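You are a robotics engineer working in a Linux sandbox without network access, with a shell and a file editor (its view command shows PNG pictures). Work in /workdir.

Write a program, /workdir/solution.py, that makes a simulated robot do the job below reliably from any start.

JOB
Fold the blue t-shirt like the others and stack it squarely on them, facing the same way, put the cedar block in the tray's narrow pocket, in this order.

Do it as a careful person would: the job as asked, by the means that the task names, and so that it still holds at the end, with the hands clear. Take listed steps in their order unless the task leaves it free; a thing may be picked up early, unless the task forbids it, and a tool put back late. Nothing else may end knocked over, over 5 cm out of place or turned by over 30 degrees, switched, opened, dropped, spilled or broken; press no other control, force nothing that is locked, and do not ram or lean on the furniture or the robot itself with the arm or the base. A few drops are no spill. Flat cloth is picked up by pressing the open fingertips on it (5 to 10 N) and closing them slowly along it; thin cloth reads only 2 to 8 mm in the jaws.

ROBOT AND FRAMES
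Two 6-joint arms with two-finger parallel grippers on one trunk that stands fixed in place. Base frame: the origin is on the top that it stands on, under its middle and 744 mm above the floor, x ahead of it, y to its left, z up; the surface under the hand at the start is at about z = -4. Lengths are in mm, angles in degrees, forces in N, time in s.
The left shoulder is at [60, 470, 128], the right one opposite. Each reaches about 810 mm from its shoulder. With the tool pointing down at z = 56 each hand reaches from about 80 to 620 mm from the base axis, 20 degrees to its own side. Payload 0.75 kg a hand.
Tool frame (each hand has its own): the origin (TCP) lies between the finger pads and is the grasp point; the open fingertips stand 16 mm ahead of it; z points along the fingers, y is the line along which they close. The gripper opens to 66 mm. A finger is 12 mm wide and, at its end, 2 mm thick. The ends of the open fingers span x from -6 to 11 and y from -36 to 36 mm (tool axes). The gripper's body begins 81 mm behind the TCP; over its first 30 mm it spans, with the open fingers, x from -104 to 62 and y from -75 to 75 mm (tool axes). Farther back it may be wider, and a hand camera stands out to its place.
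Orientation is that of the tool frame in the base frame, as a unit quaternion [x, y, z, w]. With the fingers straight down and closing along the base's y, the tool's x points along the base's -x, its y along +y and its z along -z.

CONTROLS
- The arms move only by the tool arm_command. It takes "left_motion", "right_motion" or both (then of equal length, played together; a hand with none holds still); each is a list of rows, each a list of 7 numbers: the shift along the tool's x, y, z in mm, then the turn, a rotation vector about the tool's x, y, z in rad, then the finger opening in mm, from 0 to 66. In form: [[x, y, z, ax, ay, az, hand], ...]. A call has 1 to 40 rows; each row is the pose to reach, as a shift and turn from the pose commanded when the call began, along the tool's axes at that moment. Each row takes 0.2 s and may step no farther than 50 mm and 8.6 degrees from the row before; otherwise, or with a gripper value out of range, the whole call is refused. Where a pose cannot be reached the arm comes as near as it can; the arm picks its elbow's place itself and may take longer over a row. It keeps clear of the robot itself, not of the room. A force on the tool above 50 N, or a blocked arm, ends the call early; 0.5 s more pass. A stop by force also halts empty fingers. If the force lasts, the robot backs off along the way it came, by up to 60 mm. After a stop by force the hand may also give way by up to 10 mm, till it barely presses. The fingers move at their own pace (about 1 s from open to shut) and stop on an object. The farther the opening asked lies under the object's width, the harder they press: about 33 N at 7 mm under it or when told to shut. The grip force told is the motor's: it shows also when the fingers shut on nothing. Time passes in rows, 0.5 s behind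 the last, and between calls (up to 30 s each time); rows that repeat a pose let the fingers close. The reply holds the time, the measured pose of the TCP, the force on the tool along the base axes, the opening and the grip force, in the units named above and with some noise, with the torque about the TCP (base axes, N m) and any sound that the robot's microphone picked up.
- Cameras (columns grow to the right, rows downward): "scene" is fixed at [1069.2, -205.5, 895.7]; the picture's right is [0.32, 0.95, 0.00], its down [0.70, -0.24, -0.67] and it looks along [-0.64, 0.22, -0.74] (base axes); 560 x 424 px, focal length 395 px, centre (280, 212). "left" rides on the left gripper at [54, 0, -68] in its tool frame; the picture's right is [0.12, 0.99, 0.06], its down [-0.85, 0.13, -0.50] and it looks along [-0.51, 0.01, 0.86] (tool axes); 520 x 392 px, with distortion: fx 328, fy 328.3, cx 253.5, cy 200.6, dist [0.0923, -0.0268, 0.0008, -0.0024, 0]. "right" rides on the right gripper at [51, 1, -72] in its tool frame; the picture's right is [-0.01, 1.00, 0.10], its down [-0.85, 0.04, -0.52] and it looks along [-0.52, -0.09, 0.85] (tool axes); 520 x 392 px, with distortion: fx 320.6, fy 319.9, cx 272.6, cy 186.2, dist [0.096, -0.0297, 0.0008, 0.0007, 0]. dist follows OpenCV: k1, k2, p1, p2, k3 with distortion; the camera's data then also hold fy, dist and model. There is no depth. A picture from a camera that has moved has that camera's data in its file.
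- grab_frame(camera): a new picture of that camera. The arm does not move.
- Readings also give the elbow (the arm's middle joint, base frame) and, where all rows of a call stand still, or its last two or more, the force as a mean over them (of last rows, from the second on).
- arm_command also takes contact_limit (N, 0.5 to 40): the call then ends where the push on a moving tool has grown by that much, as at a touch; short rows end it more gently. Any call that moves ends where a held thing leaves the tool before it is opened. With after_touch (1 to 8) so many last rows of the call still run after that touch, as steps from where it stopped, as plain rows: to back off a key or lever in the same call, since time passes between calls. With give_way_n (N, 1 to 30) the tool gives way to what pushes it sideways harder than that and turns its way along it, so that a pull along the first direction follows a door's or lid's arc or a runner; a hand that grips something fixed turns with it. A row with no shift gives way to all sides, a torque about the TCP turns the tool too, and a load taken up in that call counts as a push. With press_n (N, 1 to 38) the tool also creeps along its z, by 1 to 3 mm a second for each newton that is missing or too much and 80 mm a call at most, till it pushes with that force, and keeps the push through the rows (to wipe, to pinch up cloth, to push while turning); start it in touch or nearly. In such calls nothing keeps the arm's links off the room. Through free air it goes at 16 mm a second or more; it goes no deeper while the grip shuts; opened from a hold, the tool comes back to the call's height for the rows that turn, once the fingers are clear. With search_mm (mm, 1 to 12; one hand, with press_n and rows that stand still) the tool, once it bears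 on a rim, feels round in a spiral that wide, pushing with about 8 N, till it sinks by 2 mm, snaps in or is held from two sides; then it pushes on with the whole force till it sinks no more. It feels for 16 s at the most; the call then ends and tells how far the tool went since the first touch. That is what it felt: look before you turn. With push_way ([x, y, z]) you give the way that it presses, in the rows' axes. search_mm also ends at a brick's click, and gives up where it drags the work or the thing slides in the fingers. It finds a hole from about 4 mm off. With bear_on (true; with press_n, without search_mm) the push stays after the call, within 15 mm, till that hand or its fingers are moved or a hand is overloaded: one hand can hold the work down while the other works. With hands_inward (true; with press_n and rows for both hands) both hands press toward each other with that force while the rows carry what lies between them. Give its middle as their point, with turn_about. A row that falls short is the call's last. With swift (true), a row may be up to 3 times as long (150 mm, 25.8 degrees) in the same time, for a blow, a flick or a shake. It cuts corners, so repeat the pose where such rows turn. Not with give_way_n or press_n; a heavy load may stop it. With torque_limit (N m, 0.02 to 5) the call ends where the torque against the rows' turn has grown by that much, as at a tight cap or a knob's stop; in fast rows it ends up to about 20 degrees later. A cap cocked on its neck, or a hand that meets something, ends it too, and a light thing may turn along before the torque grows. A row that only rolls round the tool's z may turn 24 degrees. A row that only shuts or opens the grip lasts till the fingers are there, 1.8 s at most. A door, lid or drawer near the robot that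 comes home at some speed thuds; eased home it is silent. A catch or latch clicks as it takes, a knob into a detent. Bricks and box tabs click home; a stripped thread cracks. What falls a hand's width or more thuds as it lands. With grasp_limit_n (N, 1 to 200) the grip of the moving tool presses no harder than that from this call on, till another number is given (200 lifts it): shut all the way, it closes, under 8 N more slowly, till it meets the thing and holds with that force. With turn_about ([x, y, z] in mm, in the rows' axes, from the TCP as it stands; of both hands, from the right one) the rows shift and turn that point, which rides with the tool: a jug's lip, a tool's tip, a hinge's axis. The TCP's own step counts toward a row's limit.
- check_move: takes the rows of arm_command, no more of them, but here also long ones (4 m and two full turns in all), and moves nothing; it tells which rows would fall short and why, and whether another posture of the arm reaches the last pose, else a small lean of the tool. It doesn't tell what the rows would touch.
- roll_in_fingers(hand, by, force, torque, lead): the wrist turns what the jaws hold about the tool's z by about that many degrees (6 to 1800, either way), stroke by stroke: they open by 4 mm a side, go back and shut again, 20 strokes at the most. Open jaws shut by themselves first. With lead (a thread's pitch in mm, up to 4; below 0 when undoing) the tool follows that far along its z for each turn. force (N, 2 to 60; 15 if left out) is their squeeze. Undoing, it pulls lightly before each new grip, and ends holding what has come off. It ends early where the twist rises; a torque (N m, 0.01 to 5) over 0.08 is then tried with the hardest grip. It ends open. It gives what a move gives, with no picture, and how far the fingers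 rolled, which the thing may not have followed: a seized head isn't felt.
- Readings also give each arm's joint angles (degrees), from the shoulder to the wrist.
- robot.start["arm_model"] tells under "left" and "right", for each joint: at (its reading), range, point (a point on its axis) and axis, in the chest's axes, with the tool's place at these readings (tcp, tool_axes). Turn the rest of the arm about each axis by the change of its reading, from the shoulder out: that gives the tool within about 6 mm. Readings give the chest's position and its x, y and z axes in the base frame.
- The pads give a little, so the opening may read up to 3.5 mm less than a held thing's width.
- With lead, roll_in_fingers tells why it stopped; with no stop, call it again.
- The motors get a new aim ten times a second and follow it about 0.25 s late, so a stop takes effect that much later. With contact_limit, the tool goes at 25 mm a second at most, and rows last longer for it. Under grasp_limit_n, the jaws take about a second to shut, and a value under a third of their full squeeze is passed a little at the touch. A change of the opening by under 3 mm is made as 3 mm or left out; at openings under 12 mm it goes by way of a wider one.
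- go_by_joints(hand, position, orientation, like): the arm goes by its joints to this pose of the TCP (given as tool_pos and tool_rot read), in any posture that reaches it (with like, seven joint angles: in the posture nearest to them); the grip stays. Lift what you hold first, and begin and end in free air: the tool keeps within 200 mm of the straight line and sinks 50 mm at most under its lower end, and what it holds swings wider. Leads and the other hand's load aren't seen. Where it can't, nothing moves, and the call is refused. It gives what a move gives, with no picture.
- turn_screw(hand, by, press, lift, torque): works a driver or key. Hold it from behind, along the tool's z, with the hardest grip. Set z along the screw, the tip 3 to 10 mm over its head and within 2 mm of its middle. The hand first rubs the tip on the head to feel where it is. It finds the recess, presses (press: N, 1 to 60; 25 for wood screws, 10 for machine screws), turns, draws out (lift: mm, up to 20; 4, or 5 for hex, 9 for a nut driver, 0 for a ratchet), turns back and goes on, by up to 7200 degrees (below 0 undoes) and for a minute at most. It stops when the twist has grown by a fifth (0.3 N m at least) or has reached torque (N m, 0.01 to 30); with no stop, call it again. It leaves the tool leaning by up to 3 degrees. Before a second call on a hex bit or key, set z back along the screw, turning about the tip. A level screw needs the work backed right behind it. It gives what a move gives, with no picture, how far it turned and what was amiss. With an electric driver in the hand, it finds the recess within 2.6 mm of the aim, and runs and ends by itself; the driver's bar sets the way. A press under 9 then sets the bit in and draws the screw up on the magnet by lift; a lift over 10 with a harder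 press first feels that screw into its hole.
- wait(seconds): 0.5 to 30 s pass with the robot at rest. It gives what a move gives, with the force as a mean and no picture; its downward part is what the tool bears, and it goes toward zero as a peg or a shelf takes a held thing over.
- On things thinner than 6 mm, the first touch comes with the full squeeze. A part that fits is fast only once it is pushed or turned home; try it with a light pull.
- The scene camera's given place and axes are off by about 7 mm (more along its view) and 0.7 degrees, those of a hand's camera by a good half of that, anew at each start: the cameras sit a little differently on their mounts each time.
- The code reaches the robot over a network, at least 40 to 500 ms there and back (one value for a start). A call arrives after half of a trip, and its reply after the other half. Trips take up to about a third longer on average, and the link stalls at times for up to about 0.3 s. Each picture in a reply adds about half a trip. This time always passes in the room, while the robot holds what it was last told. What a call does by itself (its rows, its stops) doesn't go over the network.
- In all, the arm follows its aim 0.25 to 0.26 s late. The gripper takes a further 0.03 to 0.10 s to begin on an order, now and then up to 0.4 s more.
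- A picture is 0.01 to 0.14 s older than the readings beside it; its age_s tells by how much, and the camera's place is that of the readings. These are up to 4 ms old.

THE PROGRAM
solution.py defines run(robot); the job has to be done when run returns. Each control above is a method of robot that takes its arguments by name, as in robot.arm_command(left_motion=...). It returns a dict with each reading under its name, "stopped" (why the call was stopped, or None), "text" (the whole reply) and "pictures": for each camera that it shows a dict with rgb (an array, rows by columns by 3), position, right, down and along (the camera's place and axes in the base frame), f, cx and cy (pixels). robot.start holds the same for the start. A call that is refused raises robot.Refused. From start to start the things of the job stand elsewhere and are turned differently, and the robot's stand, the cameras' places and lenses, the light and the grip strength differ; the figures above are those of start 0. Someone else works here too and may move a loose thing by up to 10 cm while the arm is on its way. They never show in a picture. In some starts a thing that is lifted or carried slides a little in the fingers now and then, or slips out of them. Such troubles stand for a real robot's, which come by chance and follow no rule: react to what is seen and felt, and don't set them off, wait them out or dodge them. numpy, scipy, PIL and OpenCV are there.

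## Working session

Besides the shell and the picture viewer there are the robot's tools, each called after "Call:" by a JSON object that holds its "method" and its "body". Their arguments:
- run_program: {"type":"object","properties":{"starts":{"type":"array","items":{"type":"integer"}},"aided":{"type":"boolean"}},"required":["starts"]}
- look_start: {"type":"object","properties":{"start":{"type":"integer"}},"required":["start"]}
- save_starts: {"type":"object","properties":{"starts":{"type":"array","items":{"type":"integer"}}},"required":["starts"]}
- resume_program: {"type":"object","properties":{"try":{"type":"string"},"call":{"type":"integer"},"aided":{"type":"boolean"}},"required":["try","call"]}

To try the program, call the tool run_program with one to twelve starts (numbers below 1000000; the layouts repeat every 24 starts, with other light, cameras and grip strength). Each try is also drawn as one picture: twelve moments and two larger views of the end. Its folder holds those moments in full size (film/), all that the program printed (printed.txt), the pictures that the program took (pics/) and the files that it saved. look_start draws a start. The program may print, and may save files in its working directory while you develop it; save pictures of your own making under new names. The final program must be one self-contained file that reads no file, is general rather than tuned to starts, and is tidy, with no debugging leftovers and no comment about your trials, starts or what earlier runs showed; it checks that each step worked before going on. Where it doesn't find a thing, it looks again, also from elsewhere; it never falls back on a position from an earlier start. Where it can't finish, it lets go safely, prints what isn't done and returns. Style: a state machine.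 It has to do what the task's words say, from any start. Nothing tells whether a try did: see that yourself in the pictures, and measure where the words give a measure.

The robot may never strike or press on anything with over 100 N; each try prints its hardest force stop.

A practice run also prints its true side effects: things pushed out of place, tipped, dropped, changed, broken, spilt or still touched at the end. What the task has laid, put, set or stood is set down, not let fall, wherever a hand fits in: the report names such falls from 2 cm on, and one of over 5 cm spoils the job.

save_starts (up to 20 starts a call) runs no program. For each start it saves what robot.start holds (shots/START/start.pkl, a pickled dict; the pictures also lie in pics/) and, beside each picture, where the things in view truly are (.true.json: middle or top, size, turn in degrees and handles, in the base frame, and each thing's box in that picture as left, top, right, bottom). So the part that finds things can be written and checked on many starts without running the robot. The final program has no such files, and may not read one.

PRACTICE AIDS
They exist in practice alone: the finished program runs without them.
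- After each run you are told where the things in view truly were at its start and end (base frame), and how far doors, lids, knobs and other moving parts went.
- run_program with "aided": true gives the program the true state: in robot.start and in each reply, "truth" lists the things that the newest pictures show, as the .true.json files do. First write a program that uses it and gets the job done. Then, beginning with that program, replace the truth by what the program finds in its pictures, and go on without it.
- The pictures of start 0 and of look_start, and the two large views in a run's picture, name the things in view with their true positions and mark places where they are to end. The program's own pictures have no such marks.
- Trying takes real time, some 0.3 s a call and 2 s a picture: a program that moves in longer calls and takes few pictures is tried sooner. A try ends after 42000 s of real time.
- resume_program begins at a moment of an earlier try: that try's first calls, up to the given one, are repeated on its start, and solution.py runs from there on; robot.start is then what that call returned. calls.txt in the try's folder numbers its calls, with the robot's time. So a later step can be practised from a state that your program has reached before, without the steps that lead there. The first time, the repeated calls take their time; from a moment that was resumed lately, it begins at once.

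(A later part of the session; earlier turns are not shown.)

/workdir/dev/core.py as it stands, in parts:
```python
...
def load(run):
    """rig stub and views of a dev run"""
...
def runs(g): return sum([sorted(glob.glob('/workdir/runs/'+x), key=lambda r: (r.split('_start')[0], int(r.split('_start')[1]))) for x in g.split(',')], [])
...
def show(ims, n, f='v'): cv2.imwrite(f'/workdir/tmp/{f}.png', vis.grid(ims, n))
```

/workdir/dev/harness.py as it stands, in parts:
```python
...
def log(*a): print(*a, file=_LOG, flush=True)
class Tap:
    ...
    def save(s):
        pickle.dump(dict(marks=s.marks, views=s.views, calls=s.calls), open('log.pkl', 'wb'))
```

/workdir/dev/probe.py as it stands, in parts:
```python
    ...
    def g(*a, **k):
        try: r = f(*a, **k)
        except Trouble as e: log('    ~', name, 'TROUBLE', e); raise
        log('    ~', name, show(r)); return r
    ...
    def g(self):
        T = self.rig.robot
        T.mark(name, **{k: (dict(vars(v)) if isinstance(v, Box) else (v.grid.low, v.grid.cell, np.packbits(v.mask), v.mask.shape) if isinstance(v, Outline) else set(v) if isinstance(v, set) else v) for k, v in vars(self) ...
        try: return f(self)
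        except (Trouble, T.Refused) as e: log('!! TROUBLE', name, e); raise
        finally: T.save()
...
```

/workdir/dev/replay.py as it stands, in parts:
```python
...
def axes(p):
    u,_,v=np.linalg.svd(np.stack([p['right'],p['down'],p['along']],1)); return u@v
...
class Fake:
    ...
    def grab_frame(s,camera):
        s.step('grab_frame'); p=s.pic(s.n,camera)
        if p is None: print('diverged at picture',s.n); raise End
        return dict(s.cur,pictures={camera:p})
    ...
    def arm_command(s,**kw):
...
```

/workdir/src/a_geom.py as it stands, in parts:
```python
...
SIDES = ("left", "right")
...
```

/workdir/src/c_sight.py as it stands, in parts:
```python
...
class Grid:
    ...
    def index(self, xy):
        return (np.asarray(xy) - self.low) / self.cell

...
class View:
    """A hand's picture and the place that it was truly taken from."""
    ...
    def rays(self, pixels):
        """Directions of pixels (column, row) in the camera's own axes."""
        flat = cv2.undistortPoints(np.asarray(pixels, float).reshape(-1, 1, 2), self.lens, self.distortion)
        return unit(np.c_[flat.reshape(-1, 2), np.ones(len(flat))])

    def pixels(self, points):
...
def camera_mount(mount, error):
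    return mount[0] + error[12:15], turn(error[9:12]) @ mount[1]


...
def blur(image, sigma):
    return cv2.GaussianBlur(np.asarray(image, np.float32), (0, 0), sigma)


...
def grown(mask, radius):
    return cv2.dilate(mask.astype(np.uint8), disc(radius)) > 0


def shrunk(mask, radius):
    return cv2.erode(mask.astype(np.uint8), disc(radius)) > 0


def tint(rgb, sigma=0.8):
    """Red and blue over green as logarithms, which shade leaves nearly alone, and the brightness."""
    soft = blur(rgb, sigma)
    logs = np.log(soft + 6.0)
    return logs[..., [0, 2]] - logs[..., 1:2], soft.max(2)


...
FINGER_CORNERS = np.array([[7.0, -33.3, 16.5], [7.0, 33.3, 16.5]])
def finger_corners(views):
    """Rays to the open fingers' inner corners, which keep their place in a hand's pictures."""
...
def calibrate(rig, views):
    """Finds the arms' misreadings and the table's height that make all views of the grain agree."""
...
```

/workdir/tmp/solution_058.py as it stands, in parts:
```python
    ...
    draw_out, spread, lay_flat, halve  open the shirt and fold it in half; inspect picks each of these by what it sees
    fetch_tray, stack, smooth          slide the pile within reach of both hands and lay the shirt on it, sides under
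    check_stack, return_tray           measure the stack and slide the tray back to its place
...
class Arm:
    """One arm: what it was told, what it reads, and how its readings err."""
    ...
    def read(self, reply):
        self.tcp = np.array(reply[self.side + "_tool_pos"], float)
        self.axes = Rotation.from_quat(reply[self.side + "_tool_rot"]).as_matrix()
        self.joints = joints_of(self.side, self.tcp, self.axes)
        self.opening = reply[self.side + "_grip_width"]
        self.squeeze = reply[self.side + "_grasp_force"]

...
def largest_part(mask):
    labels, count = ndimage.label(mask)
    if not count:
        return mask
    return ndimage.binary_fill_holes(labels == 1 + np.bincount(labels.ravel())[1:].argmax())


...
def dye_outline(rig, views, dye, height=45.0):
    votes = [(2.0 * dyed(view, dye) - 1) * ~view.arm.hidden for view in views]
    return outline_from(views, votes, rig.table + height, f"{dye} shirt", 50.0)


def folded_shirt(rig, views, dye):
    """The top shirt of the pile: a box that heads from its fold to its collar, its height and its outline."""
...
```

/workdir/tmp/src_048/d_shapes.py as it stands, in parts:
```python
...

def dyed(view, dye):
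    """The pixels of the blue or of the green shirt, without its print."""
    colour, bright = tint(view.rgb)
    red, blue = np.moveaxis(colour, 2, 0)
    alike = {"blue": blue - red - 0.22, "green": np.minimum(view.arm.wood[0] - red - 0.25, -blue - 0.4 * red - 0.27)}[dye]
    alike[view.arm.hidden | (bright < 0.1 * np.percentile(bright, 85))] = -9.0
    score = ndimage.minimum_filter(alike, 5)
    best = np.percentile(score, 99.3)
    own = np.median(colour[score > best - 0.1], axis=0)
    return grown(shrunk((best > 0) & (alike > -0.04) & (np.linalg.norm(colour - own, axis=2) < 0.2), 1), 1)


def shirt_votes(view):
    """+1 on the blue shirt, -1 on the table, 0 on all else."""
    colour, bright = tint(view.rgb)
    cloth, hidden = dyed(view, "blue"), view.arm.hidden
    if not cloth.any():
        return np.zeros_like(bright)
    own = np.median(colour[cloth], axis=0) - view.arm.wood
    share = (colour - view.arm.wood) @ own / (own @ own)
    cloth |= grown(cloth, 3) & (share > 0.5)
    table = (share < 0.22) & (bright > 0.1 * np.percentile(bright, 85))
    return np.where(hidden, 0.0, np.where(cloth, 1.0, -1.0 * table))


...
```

```bash
cd /workdir && (nohup sh -c "python3 dev/replay.py 058_start5037 120 139 158 177 196; ls runs | grep ^058 | grep -v '503[17]' | xargs -n1 python3 dev/replay.py" > tmp/r1.txt 2>&1 &) ; cat > solution.py <<'E'
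def run(robot):
    def say(tag, r): print(tag, {k: r[k] for k in r if k.endswith(('tool_pos', 'grip_width', 'grasp_force', 'wrist_force'))}, r.get('stopped'))
    say('start', robot.start); print([l for l in robot.start['text'].split('\n') if l.split(':')[0] not in robot.start])
    for c in ('left', 'right'): robot.grab_frame(camera=c)
    say('wait', robot.wait(seconds=1.0))
    up = [[0, 0, -20, 0, 0, 0, 0], [0, 0, -50, 0, 0, 0, 0]]
    say('up', robot.arm_command(left_motion=up, right_motion=up))
    for c in ('left', 'right', 'scene'): robot.grab_frame(camera=c)
E
cat > dev/greens.py <<'E'
from core import *
R=[]
for run in runs('04[1258]_*,05[0468]_*'):
    if not os.path.exists(run+'/log.pkl'): continue
    try: rig,V,L=load(run)
    except Exception: continue
    W=[v for v in V if v.state=='survey' and v.camera=='right'][:4]
    for v in W:
        c,b=tint(v.rgb); g=-(c[...,0]*1.0+c[...,1]*0.25); g[v.arm.hidden|(b<40)|(c[...,1]-c[...,0]>0.22)]=-9
        s=ndimage.minimum_filter(g,7); own=np.median(c[s>np.percentile(s,99.3)-.08],0)
        R.append((int(run.split('start')[1]),*v.arm.wood,*own,dyed(v,'green').sum()))
np.save('/workdir/tmp/greens.npy',R)
E
cd dev; (nohup python3 greens.py > ../tmp/r2.txt 2>&1 &)
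```

```text
(no output)
```

Call:
{"method": "resume_program", "body": {"try": "058_start5037", "call": 120}}

```text
start 5037: the program ran to its end; ended at 171 s after 7 calls; force stops 0; side effects: child tee is still touched; picture: runs/060_start5037/film.png
truly, at the start (base frame, mm): blue whale t-shirt middle [593.0, 334.0, 26.0], its own corners (two of the hem, then the upper outer ends) [[562.0, 321.0, 4.0], [588.0, 315.0, -3.0], [655.0, 250.0, -3.0], [561.0, 432.0, -3.0]], the middle of its top edge [636.0, 353.0, -3.0], 21% lying open; cedar block middle [419.0, 431.0, 7.0], turned -179.0 degrees; tray's narrow pocket top [323.0, -448.0, 1.0], turned 90.0 degrees; folded green t-shirt middle [479.0, -452.0, 31.0]; folded yellow t-shirt middle [481.0, -450.0, 11.0]; bamboo wardrobe tray middle [457.0, -447.0, 4.0], turned 90.0 degrees
truly, at the end (base frame, mm): blue whale t-shirt middle [383.0, 144.0, 8.0], its own corners (two of the hem, then the upper outer ends) [[197.0, 242.0, 40.0], [217.0, -14.0, -3.0], [454.0, -55.0, -3.0], [486.0, 391.0, 4.0]], the middle of its top edge [484.0, 138.0, -2.0], 69% lying open; tray's narrow pocket top [323.0, -448.0, 1.0], turned 90.0 degrees
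start {'left_tool_pos': [206.1, 227.8, 14.3], 'left_wrist_force': [3.0, -1.2, 7.8], 'left_grip_width': 2.9, 'left_grasp_force': 33.2, 'right_tool_pos': [228.3, -13.6, 12.6], 'right_wrist_force': [-0.4, -1.1, 9.6], 'right_grip_width': 0.0, 'right_grasp_force': 25.6} None
[]
wait {'left_tool_pos': [206.1, 227.8, 14.3], 'left_wrist_force': [2.6, -1.9, 6.8], 'left_grip_width': 2.9, 'left_grasp_force': 32.9, 'right_tool_pos': [228.3, -13.6, 12.6], 'right_wrist_force': [0.1, -0.1, 8.9], 'right_grip_width': 0.0, 'right_grasp_force': 25.8} None
up {'left_tool_pos': [200.7, 233.8, 53.3], 'left_wrist_force': [0.7, 0.3, -2.8], 'left_grip_width': 2.9, 'left_grasp_force': 33.0, 'right_tool_pos': [226.7, -20.9, 38.4], 'right_wrist_force': [-0.2, 0.9, -3.0], 'right_grip_width': 0.0, 'right_grasp_force': 25.8} None
```

```bash
cd /workdir && cp tmp/solution_058.py solution.py; cat tmp/r1.txt tmp/r2.txt | sed 's/.*start//' | tr '\n' ' '; echo; ls runs/060_start5037/pics | grep png | tail -8 | tr '\n' ' '; grep "calibrate" runs/058_start5037/dev.txt; sed -n '/== lay_flat 114/,/!!/p' runs/058_start5037/dev.txt | cut -c1-110; python3 - <<'E'
import cv2,glob,numpy as np,pickle
L=pickle.load(open('runs/058_start5037/log.pkl','rb')); m=L['marks']['lay_flat']; print(m['table'],{h:a['error'].round(1) for h,a in m['arms'].items()})
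F=sorted(glob.glob('runs/060_start5037/pics/*.png'))[-5:]
ims=[np.ascontiguousarray(v['picture']['rgb'][...,::-1]) for v in L['views'] if v['n'] in(116,117)]+[cv2.imread(f) for f in F[:4]]
ims=[cv2.resize(i,(416,314)) for i in ims]
cv2.imwrite('tmp/v2.png',np.vstack([np.hstack(ims[0::2]),np.hstack(ims[1::2])]))
E
```

```text
5037 lay_flat: the left hand did not catch the cloth lay_flat: the left hand did not catch the cloth lay_flat: the left hand did not catch the cloth lay_flat: the left hand did not catch the cloth lay_flat: the left hand did not catch the cloth Not done: the blue shirt is not folded squarely on the pile; the cedar block is not in the tray's narrow pocket 5016 Done. 5017 Done. 5020 Done. 5022 Done. 5023 Done. 5024 Done. 5027 Done. 5028 Done. 5033 Done. 5038 Done. 
144_left.png 145_right.png 149_left.png 150_right.png 151_scene.png     ~ calibrate 1.4989780402081305
== lay_flat 114
[115] lay_flat rows=11 t=162.0 real=10   ['']
    l [200.  212.   49.3] d=[-1.3 -1.  -2.4] yaw=-87 lean=[0. 0.] F=[-0.5, 0.1, -0.2] w=66.0 g=0.1
    r [212.   -6.1  50.2] d=[-7.6  2.2 -1.5] yaw=94 lean=[0. 0.] F=[-0.5, 0.4, -0.5] w=66.0 g=0.1
    ~ shift_seen [-9.  9.]
    ~ shift_seen [ -1.5 -12. ]
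[118] lay_flat rows=3 t=163.6 real=11   ['']
    l [192.3 222.   26.8] d=[-0.  0.  0.] yaw=-87 lean=[0. 0.] F=[-0.5, 0.1, -0.2] w=36.0 g=0.1
    r [218.2 -20.4  26.8] d=[ 0.1 -0.1  0. ] yaw=94 lean=[0. 0.] F=[-0.5, 0.4, -0.5] w=36.0 g=0.1
[119] lay_flat rows=2 t=164.6 real=11   ['']
    l [192.3 222.    6.8] d=[-0. -0.  0.] yaw=-87 lean=[0. 0.] F=[-0.5, 0.1, -0.2] w=36.0 g=0.1
    r [218.2 -20.4   6.8] d=[ 0.1 -0.1 -0. ] yaw=94 lean=[0. 0.] F=[-0.5, 0.4, -0.5] w=36.0 g=0.1
[120] lay_flat rows=6 t=167.9 real=11 {'press_n': 6.0}  ['']
    l [192.3 222.    6.8] d=[-0. -0.  0.] yaw=-87 lean=[0. 0.] F=[-0.5, 0.1, -0.2] w=0.0 g=0.1
    r [218.2 -20.4   6.8] d=[ 0.1 -0.1 -0. ] yaw=94 lean=[0. 0.] F=[-0.5, 0.4, -0.5] w=0.0 g=0.1
!! TROUBLE lay_flat the left hand did not catch the cloth
-4.240538092787921 {'left': array([-0.5,  0. ,  0.1, -2.9, -0.2, -1.2, -0.1, -0. , -0.1, -0.3,  0.1,
       -0.2, -0.1,  1.6, -1.3]), 'right': array([ -0.6,   0.5,   0.8,   4. ,   0.2,   1.6,   0.2,   0.4,   0.1,
        -0.4,  -0. ,   2. ,  -3.4,   0. , -14.3])}
```

View /workdir/tmp/v2.png

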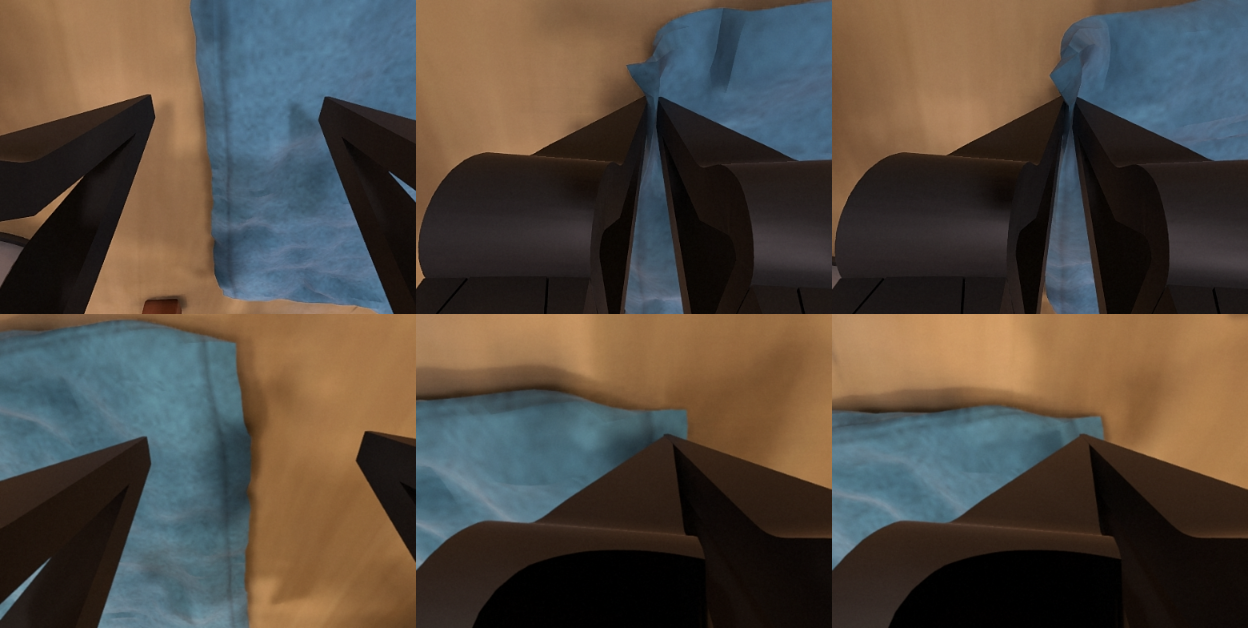

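```bash
cd /workdir && sed -n '/^def finger_corners/,$p' src/c_sight.py; sed -n '/^class View/,/def rays/p' src/c_sight.py; cd dev; cat > t1.py <<'E'
from core import *
import json
from PIL import Image
rig,V,L=load('/workdir/runs/058_start5037'); a=rig.right
ims=[]
for h in SIDES:
    G=[v for v in V if v.state=='gauge' and v.camera==h]
    im=np.ascontiguousarray(np.percentile([v.rgb for v in G],80,axis=0).astype(np.uint8)[...,::-1]); c=finger_corners(G); print(h,c)
    e=rig.arms[h].hidden; im[e&~shrunk(e,1)]=(255,0,0)
    v=G[0]
    for p in np.reshape(c,(-1,np.shape(c)[-1])):
        p=p if len(p)==2 else v.pixels((v.position+100*v.axes@p)[None])[0]
        cv2.circle(im,tuple(int(x) for x in np.ravel(p)),3,(0,255,0),-1)
    ims.append(im)
show(ims,2)
R=[]
for run in runs('048_*,05[0468]_*'):
    try: M=pickle.load(open(run+'/log.pkl','rb'))['marks']['survey']
    except Exception: continue
    res=float([l for l in open(run+'/dev.txt') if '~ calibrate' in l][-1].split()[-1])
    for h in SIDES: R.append((int(run.split('start')[1]),h=='right',res,*M['arms'][h]['error'][9:]))
R=np.array(R); print(R[:,2:].std(0),R[:,2:].mean(0)); z=np.abs((R[:,3:]-R[:,3:].mean(0))/R[:,3:].std(0)).max(1); np.set_printoptions(precision=2); print(R[np.argsort(-z)[:6]]); print(np.sort(R[::2,2])[-8:])
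E
python3 t1.py
```

```text
def finger_corners(views):
    """Rays to the open fingers' inner corners, which keep their place in a hand's pictures."""
    view = views[0]
    bright = blur(np.percentile([v.rgb.max(2) for v in views], 80, axis=0), 1.0)
    view.arm.hidden = grown(bright < 0.5 * np.percentile(bright, 80), 5)
    place, axes = camera_mount(view.mount, view.arm.error)
    corners = []
    for corner in FINGER_CORNERS:
        local = (np.array([corner, corner + [0.0, -np.sign(corner[1]), 3.0]]) - place) @ axes
        guess, beyond = view.pixels(view.position + local @ view.axes.T)
        origin = np.maximum(guess.astype(int) - 45, 0)
        window = bright[origin[1]:origin[1] + 90, origin[0]:origin[0] + 90]
        dark = np.argwhere(window < np.percentile(window, [1, 80]).mean())[:, ::-1] + origin
        corners.append(dark[np.argsort(dark @ (beyond - guess))[-3:]].mean(0))
    return view.rays(corners)


def grain_map(view, grid, z):
    """The bare table's grain as seen from above, and where it was seen."""
    colour, bright = tint(view.rgb, 1.5)
    bare = shrunk((np.linalg.norm(colour - view.arm.wood, axis=2) < 0.16) & (bright > 0.55 * np.percentile(bright, 80)), 5)
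    grey, seen = view.from_above(grid, z, blur(np.log(view.rgb.mean(2) + 6.0), 0.7), bare)
    seen = (seen > 0.99) & (np.linalg.norm(grid.xy - view.position[:2], axis=2) < 1.2 * (view.position[2] - z))
    grain = blur((grey - blur(grey * seen, 3.5) / (blur(seen, 3.5) + 1e-3)) * seen, 0.6) * seen
    return (grain / np.sqrt(blur(grain**2, 14) / (blur(seen, 14) + 1e-3) + 1e-6)).astype(np.float32), seen


def grain_matches(maps, grid, search):
    """Patches that two maps share: both maps' numbers, both places, and how sharp the match is."""
    half, reach = 24, int(search / grid.cell)
    cover = [cv2.blur(seen.astype(np.float32), (2 * half + 1,) * 2, borderType=cv2.BORDER_CONSTANT) for _, seen in maps]
    padded = [np.pad(grain, half + reach) for grain, _ in maps]
    matches = []
    for i in range(len(maps)):
        for j in range(i):
            shared = np.argwhere((np.minimum(cover[i], cover[j]) > 0.75)[::30, ::30]) * 30
            for r, c in shared[::1 + len(shared) // 10]:
                patch = padded[i][r + reach:r + reach + 2 * half + 1, c + reach:c + reach + 2 * half + 1]
                area = padded[j][r:r + 2 * (half + reach) + 1, c:c + 2 * (half + reach) + 1]
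                fit = cv2.matchTemplate(area, patch, cv2.TM_CCORR_NORMED)
                a, b = np.unravel_index(fit.argmax(), fit.shape)
                if fit[a, b] < 0.35 or not (0 < a < 2 * reach and 0 < b < 2 * reach):
                    continue
                p = fit[a - 1:a + 2, b - 1:b + 2]
                cross = (p[0, 2] + p[2, 0] - p[0, 0] - p[2, 2]) / 4
                curve = np.array([[2 * p[1, 1] - p[0, 1] - p[2, 1], cross], [cross, 2 * p[1, 1] - p[1, 0] - p[1, 2]]])
                if np.linalg.det(curve) > 1e-6:
                    fine = np.clip(np.linalg.solve(curve, [p[2, 1] - p[0, 1], p[1, 2] - p[1, 0]]) / 2, -1, 1)
                    matches.append((i, j, grid.place([r, c]), grid.place(fine + [r + a - reach, c + b - reach]),
                                    np.linalg.cholesky(curve / np.trace(curve)).T))
    return matches


def calibrate(rig, views):
    """Finds the arms' misreadings and the table's height that make all views of the grain agree."""
    grid = Grid((40, -420), (640, 420), 2.0)
    groups = [[view for view in views if view.arm is arm] for arm in rig.arms.values()]
    views = groups[0] + groups[1]
    joints = [np.array([view.joints for view in group]) for group in groups]
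    mounts = [[np.array(part) for part in zip(*(view.mount for view in group))] for group in groups]
    corners = [finger_corners(group) for group in groups]
    for group in groups:
        group[0].arm.wood = np.median([tint(view.rgb)[0][20:130, 160:360] for view in group], axis=(0, 1, 2))

    def unpack(x):
        errors = x[:-1].reshape(2, -1) * ERROR_SPREAD
        poses = [camera_pose(*args) for args in zip(rig.arms.values(), joints, mounts, errors)]
        return errors, *(np.concatenate(part) for part in zip(*poses)), -4.0 + 6.0 * x[-1]

    def gaps(x):
        _, places, axes, z = unpack(x)
        ends = []
        for index, rays in sights:
            rays = np.einsum("nij,nj->ni", axes[index], rays)
            ends.append(places[index, :2] + rays[:, :2] * (z - places[index, 2:]) / rays[:, 2:])
        return np.einsum("nij,nj->ni", sharpness, ends[0] - ends[1])

    def misfit(x, scale):
        gap = gaps(x)
        parts = [x, 0.5 * (gap / np.sqrt(1 + (gap**2).sum(1, keepdims=True) / scale**2)).ravel()]
        for group, rays, error in zip(groups, corners, unpack(x)[0]):
            place, axes = camera_mount(group[0].mount, error)
            parts.append(250.0 * (unit((FINGER_CORNERS - place) @ axes) - rays).ravel())
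        return np.concatenate(parts)

    x = np.r_[np.concatenate([arm.error / ERROR_SPREAD for arm in rig.arms.values()]), (rig.table + 4.0) / 6.0]
    for search, scales in ((70, (25.0, 6.0)), (20, (5.0, 2.0)), (8, (1.2,))):
        matches = grain_matches([grain_map(view, grid, rig.table) for view in views], grid, search)
        if len(matches) < 30:
            raise Trouble("the cameras saw too little of the table")
        first, second, here, there, sharpness = map(np.array, zip(*matches))
        _, places, axes, z = unpack(x)
        sights = [(index, np.einsum("nji,nj->ni", axes[index], np.c_[xy, np.full(len(xy), z)] - places[index]))
                  for index, xy in ((first, here), (second, there))]
        for scale in scales:
            x = least_squares(misfit, x, args=(scale,), max_nfev=20).x
        (rig.left.error, rig.right.error), places, axes, rig.table = unpack(x)
        for view, position, own_axes in zip(views, places, axes):
            view.position, view.axes = position, own_axes
    return float(np.median(np.linalg.norm(gaps(x), axis=1)))


class View:
    """A hand's picture and the place that it was truly taken from."""

    def __init__(self, picture, arm):
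        self.rgb = np.asarray(picture["rgb"], np.float32)
        self.lens = np.array([[picture["f"], 0, picture["cx"] - 0.5],
                              [0, picture.get("fy", picture["f"]), picture["cy"] - 0.5], [0, 0, 1]])
        self.distortion = np.array(picture.get("dist", np.zeros(5)), float)
        u, _, v = np.linalg.svd(np.stack([picture["right"], picture["down"], picture["along"]], 1))
        self.arm, self.joints = arm, arm.joints
        self.mount = arm.axes.T @ (picture["position"] - arm.tcp), arm.axes.T @ u @ v
        self.position, self.axes = camera_pose(arm, self.joints, self.mount, arm.error)

    def rays(self, pixels):
left [[-0.3 -0.2  0.9]
 [ 0.4 -0.2  0.9]]
right [[-0.2 -0.1  1. ]
 [ 0.3 -0.2  0.9]]
[0.2 0.3 0.2 0.2 3.8 2.4 4.4] [ 0.4  0.   0.1  0.   0.8 -0.7 -0.5]
[[5037.      1.      1.5    -0.44   -0.05    2.03   -3.35    0.02  -14.28]
 [5020.      0.      0.24   -0.37   -0.12   -0.01  -11.72   -0.07   10.18]
 [4008.      0.      0.26    0.29    0.04   -0.18    3.35    6.49    1.24]
 [3011.      0.      0.31   -0.72    0.42    0.08    1.51   -1.26   -0.1 ]
 [4028.      1.      0.25    0.12    0.24    0.      4.67    5.78   -3.76]
 [3007.      0.      0.28   -0.66    0.28   -0.05    3.05   -2.58   -0.51]]
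[0.41 0.43 0.48 0.49 0.49 0.64 0.68 1.5 ]
```

View /workdir/tmp/v.png

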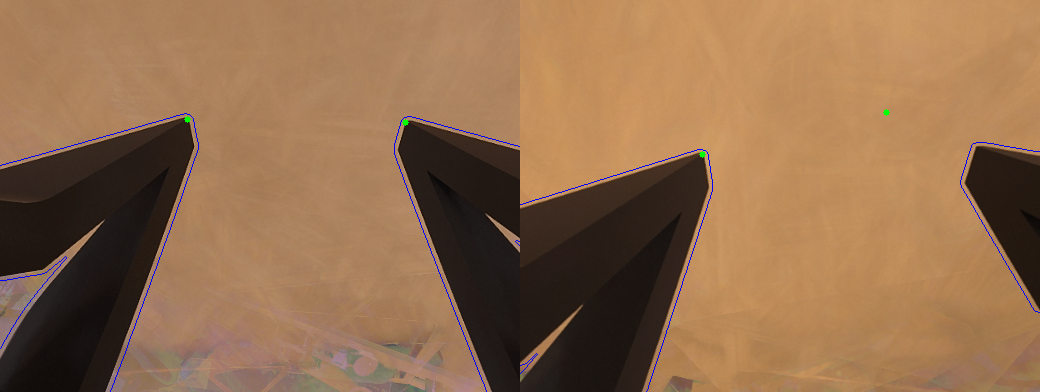

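```bash
cd /workdir && python3 - <<'E'
p='src/c_sight.py'
s=open(p).read()
a=s.index('def finger_corners'); b=s.index('def grain_map')
s=s[:a]+'''def finger_corners(views):
    """Rays to the open fingers' inner corners, which keep their place in a hand's pictures."""
    view = views[0]
    bright = blur(np.percentile([v.rgb.max(2) for v in views], 80, axis=0), 1.0)
    dark = bright < 0.5 * np.percentile(bright, 80)
    view.arm.hidden = grown(dark, 5)
    place, axes = camera_mount(view.mount, view.arm.error)
    guesses, beyond = (view.pixels(view.position + (points - place) @ axes @ view.axes.T)
                       for points in (FINGER_CORNERS, FINGER_CORNERS + [[0, 1, 3], [0, -1, 3]]))
    middle, corners = guesses[:, 0].mean(), []
    for guess, way in zip(guesses, beyond - guesses):
        own_half = (np.arange(dark.shape[1]) < middle) == (guess[0] < middle)
        finger = np.argwhere(largest_part(dark & own_half))[:, ::-1]
        origin = np.maximum(finger[np.argmax(finger @ way)] - 45, 0)
        window = bright[origin[1]:origin[1] + 90, origin[0]:origin[0] + 90]
        tip = np.argwhere(window < np.percentile(window, [1, 80]).mean())[:, ::-1] + origin
        corners.append(tip[np.argsort(tip @ way)[-3:]].mean(0))
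    return view.rays(corners)


'''+s[b:]
open(p,'w').write(s)
E
cd dev; cat > t2.py <<'E'
from core import *
new=finger_corners
s=open('/workdir/tmp/solution_058.py').read(); exec(s[s.index('def finger_corners'):s.index('def grain_map')].replace('def finger_corners','def old'))
D=[]
for run in runs('04[258]_*,05[0468]_*'):
    try: L=pickle.load(open(run+'/log.pkl','rb'))
    except Exception: continue
    for h in SIDES:
        a=Arm.__new__(Arm); a.side=h; G=[]
        for v in L['views']:
            if v['label']=='gauge' and v['camera']==h: vars(a).update(v['arm']); G.append(View(v['picture'],a))
        if G: D.append((round(float(np.abs(new(G)-old(G)).max()*320),1),run[-4:],h))
print(len(D),sorted(D)[-6:])
rig,V,L=load('/workdir/runs/058_start5037'); rig.table=-4.0; G=[]
for v in L['views']:
    if v['label']=='gauge': a=rig.arms[v['camera']]; vars(a).update(v['arm']); G.append(View(v['picture'],a))
print(calibrate(rig,G),rig.table,rig.left.error,rig.right.error)
E
timeout 550 python3 t2.py; cat ../tmp/r2.txt; python3 - <<'E'
import numpy as np
np.set_printoptions(precision=2,suppress=True,linewidth=150)
R=np.load('/workdir/tmp/greens.npy'); print(len(set(R[:,0])))
A=R[:,1]-R[:,3]; B=-R[:,4]-.4*R[:,3]
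T=np.c_[R,A,B]; S=np.array([np.median(T[T[:,0]==n],0) for n in sorted(set(R[:,0]))])
print('start wood_r wood_b green_r green_b px A B'); print(S[np.argsort(S[:,6])[:6]]); print(S[np.argsort(S[:,7])[:5]]); print('mean',S.mean(0)[1:],'sd',S.std(0)[1:]); print(T[T[:,0]==5031])
E
```

```text
168 [(0.7, '5022', 'right'), (0.8, '4020', 'right'), (0.9, '1011', 'left'), (1.0, '1022', 'left'), (1.1, '4018', 'right'), (43.7, '5037', 'right')]
0.43573427868600745 -2.9377170954250884 [ 1.3  0.1 -0.1 -2.8  0.2 -1.2  0.2  0.2 -0.  -0.3 -0.  -0.2  0.   1.7 -1.2] [-1.3 -0.2  0.   4.4 -1.6 -0.2  0.2  0.   0.1 -0.2 -0.1  0.1 -8.7 -7.6  8.4]
83
start wood_r wood_b green_r green_b px A B
[[ 5031.       0.14    -0.35    -0.08    -0.37     0.       0.21     0.4 ]
 [  140.       0.16    -0.51    -0.13    -0.42 17653.5      0.29     0.47]
 [ 4012.       0.22    -0.35    -0.07    -0.35 22631.5      0.29     0.38]
 [ 4015.       0.16    -0.36    -0.14    -0.3  24271.       0.31     0.36]
 [ 4022.       0.16    -0.46    -0.16    -0.51 17812.5      0.33     0.57]
 [ 1028.       0.12    -0.46    -0.21    -0.37 23422.5      0.34     0.46]]
[[ 1014.       0.36    -0.26    -0.07    -0.32 17011.       0.43     0.34]
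 [ 4015.       0.16    -0.36    -0.14    -0.3  24271.       0.31     0.36]
 [  126.       0.35    -0.25    -0.13    -0.32 19060.5      0.49     0.37]
 [ 4012.       0.22    -0.35    -0.07    -0.35 22631.5      0.29     0.38]
 [ 3020.       0.38    -0.14    -0.12    -0.33 19307.5      0.5      0.38]]
mean [    0.25    -0.39    -0.19    -0.44 19383.86     0.44     0.52] sd [   0.08    0.16    0.06    0.07 3609.99    0.08    0.08]
[[5031.      0.14   -0.35   -0.08   -0.37    0.      0.21    0.4 ]
 [5031.      0.14   -0.35   -0.08   -0.37    0.      0.21    0.4 ]
 [5031.      0.14   -0.35   -0.08   -0.37    0.      0.22    0.4 ]
 [5031.      0.14   -0.35   -0.06   -0.34    0.      0.2     0.37]]
```

```bash
cd /workdir && python3 - <<'E'
p='src/d_shapes.py'
s=open(p).read()
a=s.index('def dyed'); b=s.index('def shirt_votes')
s=s[:a]+'''def dyed(view, dye):
    """The pixels of the blue or of the green shirt, without its print."""
    colour, bright = tint(view.rgb)
    red, blue = np.moveaxis(colour, 2, 0)
    if dye == "blue":
        alike = blue - red - 0.1
    else:
        # Overexposed wood loses its red, and would pass for green.
        alike = np.where(bright < 235, np.minimum(view.arm.wood[0] - red - 0.13, -blue - 0.4 * red - 0.19), -9.0)
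    alike[view.arm.hidden | (bright < 0.1 * np.percentile(bright, 85))] = -9.0
    score = ndimage.minimum_filter(alike, 5)
    best = np.percentile(score, 99.3)
    own = np.median(colour[score > best - 0.1], axis=0)
    cloth = (best > 0) & (alike > min(0.08, best - 0.1)) & (np.linalg.norm(colour - own, axis=2) < 0.2)
    return grown(shrunk(cloth, 1), 1)


'''+s[b:]
open(p,'w').write(s)
E
cd dev; cat > t3.py <<'E'
from core import *
new=dyed
s=open('/workdir/tmp/solution_058.py').read(); exec(s[s.index('def dyed'):s.index('def shirt_votes')].replace('def dyed','def old'))
def res(f,rig,W,full):
    globals()['dyed']=f
    try:
        if full: b,h,o=folded_shirt(rig,W,'green'); return np.r_[b.middle,b.angle,b.long,b.wide,h]
        o=dye_outline(rig,W,'green'); return np.r_[o.middle,o.area/1000]
    except Trouble: return np.full(6 if full else 3,999.)
B=[];N=[];n=0
for run in runs('04[258]_*,05[0468]_*')[int(sys.argv[1])::2]:
    try: rig,V,L=load(run)
    except Exception: continue
    S=[v for v in V if v.label=='survey']; F=[v for v in V if v.state=='fetch_tray'][-4:]; n+=1
    for tag,W,full in (('search',S[:2],0),('survey',[v for v in S if v.camera=='right'][-3:],1),('stand',F,1)):
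        if not W: continue
        a,b=res(old,rig,W,full),res(new,rig,W,full)
        if np.abs(a-b).max()>(2.5 if full else 6) or b[0]==999: print(run[-4:],tag,a,b,flush=True)
    def best(v):
        c,br=tint(v.rgb); x=c[...,1]-c[...,0]; x[v.arm.hidden|(br<.1*np.percentile(br,85))]=-9; return np.percentile(ndimage.minimum_filter(x,5),99.3)
    I=[v for v in V if v.state=='inspect'][6:12]
    if I: B.append(min(map(best,I)))
    N.append(best(S[1]))
np.set_printoptions(precision=2); print(n,'blue',np.sort(B)[:5],np.mean(B).round(2),np.std(B).round(2),'no blue',np.sort(N)[-6:])
E
(timeout 570 python3 t3.py 0 > ../tmp/r1.txt 2>&1 &); timeout 570 python3 t3.py 1 > ../tmp/r2.txt 2>&1; sleep 5; cat ../tmp/r1.txt ../tmp/r2.txt
```

```text
42 blue [0.4  0.42 0.42 0.42 0.44] 0.53 0.08 no blue [-0.07 -0.05 -0.02 -0.02 -0.01  0.07]
42 blue [0.34 0.36 0.4  0.43 0.44] 0.55 0.08 no blue [-0.06 -0.05 -0.04 -0.02 -0.02  0.02]
```

```bash
cd /workdir && ls; ls src dev; wc -l src/*.py; ls runs | tail -20
```

```text
dev
pics
runs
shots
solution.py
src
start0
tmp
dev:
ba.py
ba2.py
blocks.py
bodies.py
build.py
core.py
crops.py
e1.py
e2.py
e3.py
e4.py
e5.py
e6.py
e7.py
e8.py
ed.py
edgeblock.py
edgetest.py
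ends.py
fake.py
flow.sh
g1.py
g2.py
g3.py
g4.py
g5.py
g6.py
g7.py
g8.py
geo.py
greens.py
grips.py
halves.py
harness.py
hems.py
insp.py
kin.py
lib0.py
measure.py
nocloth.py
outl.py
packs.py
piles.py
pinches.py
probe.py
quality.py
replay.py
searches.py
sheet.py
short.py
show.sh
slides.py
stacks.py
steps.py
t1.py
t2.py
t3.py
tops.py
vis.py
x1.py
x2.py
x3.py
x4.py
x5.py
x6.py
x7.py
x8.py

src:
a_geom.py
b_motion.py
c_sight.py
d_shapes.py
e_things.py
g_look.py
h_hands.py
j_job.py
  106 src/a_geom.py
  200 src/b_motion.py
  199 src/c_sight.py
  130 src/d_shapes.py
  189 src/e_things.py
   72 src/g_look.py
  198 src/h_hands.py
  260 src/j_job.py
 1354 total
056_start4020
056_start4021
056_start4023
056_start4024
056_start4025
056_start4027
056_start4028
058_start5016
058_start5017
058_start5020
058_start5022
058_start5023
058_start5024
058_start5027
058_start5028
058_start5031
058_start5033
058_start5037
058_start5038
060_start5037
```

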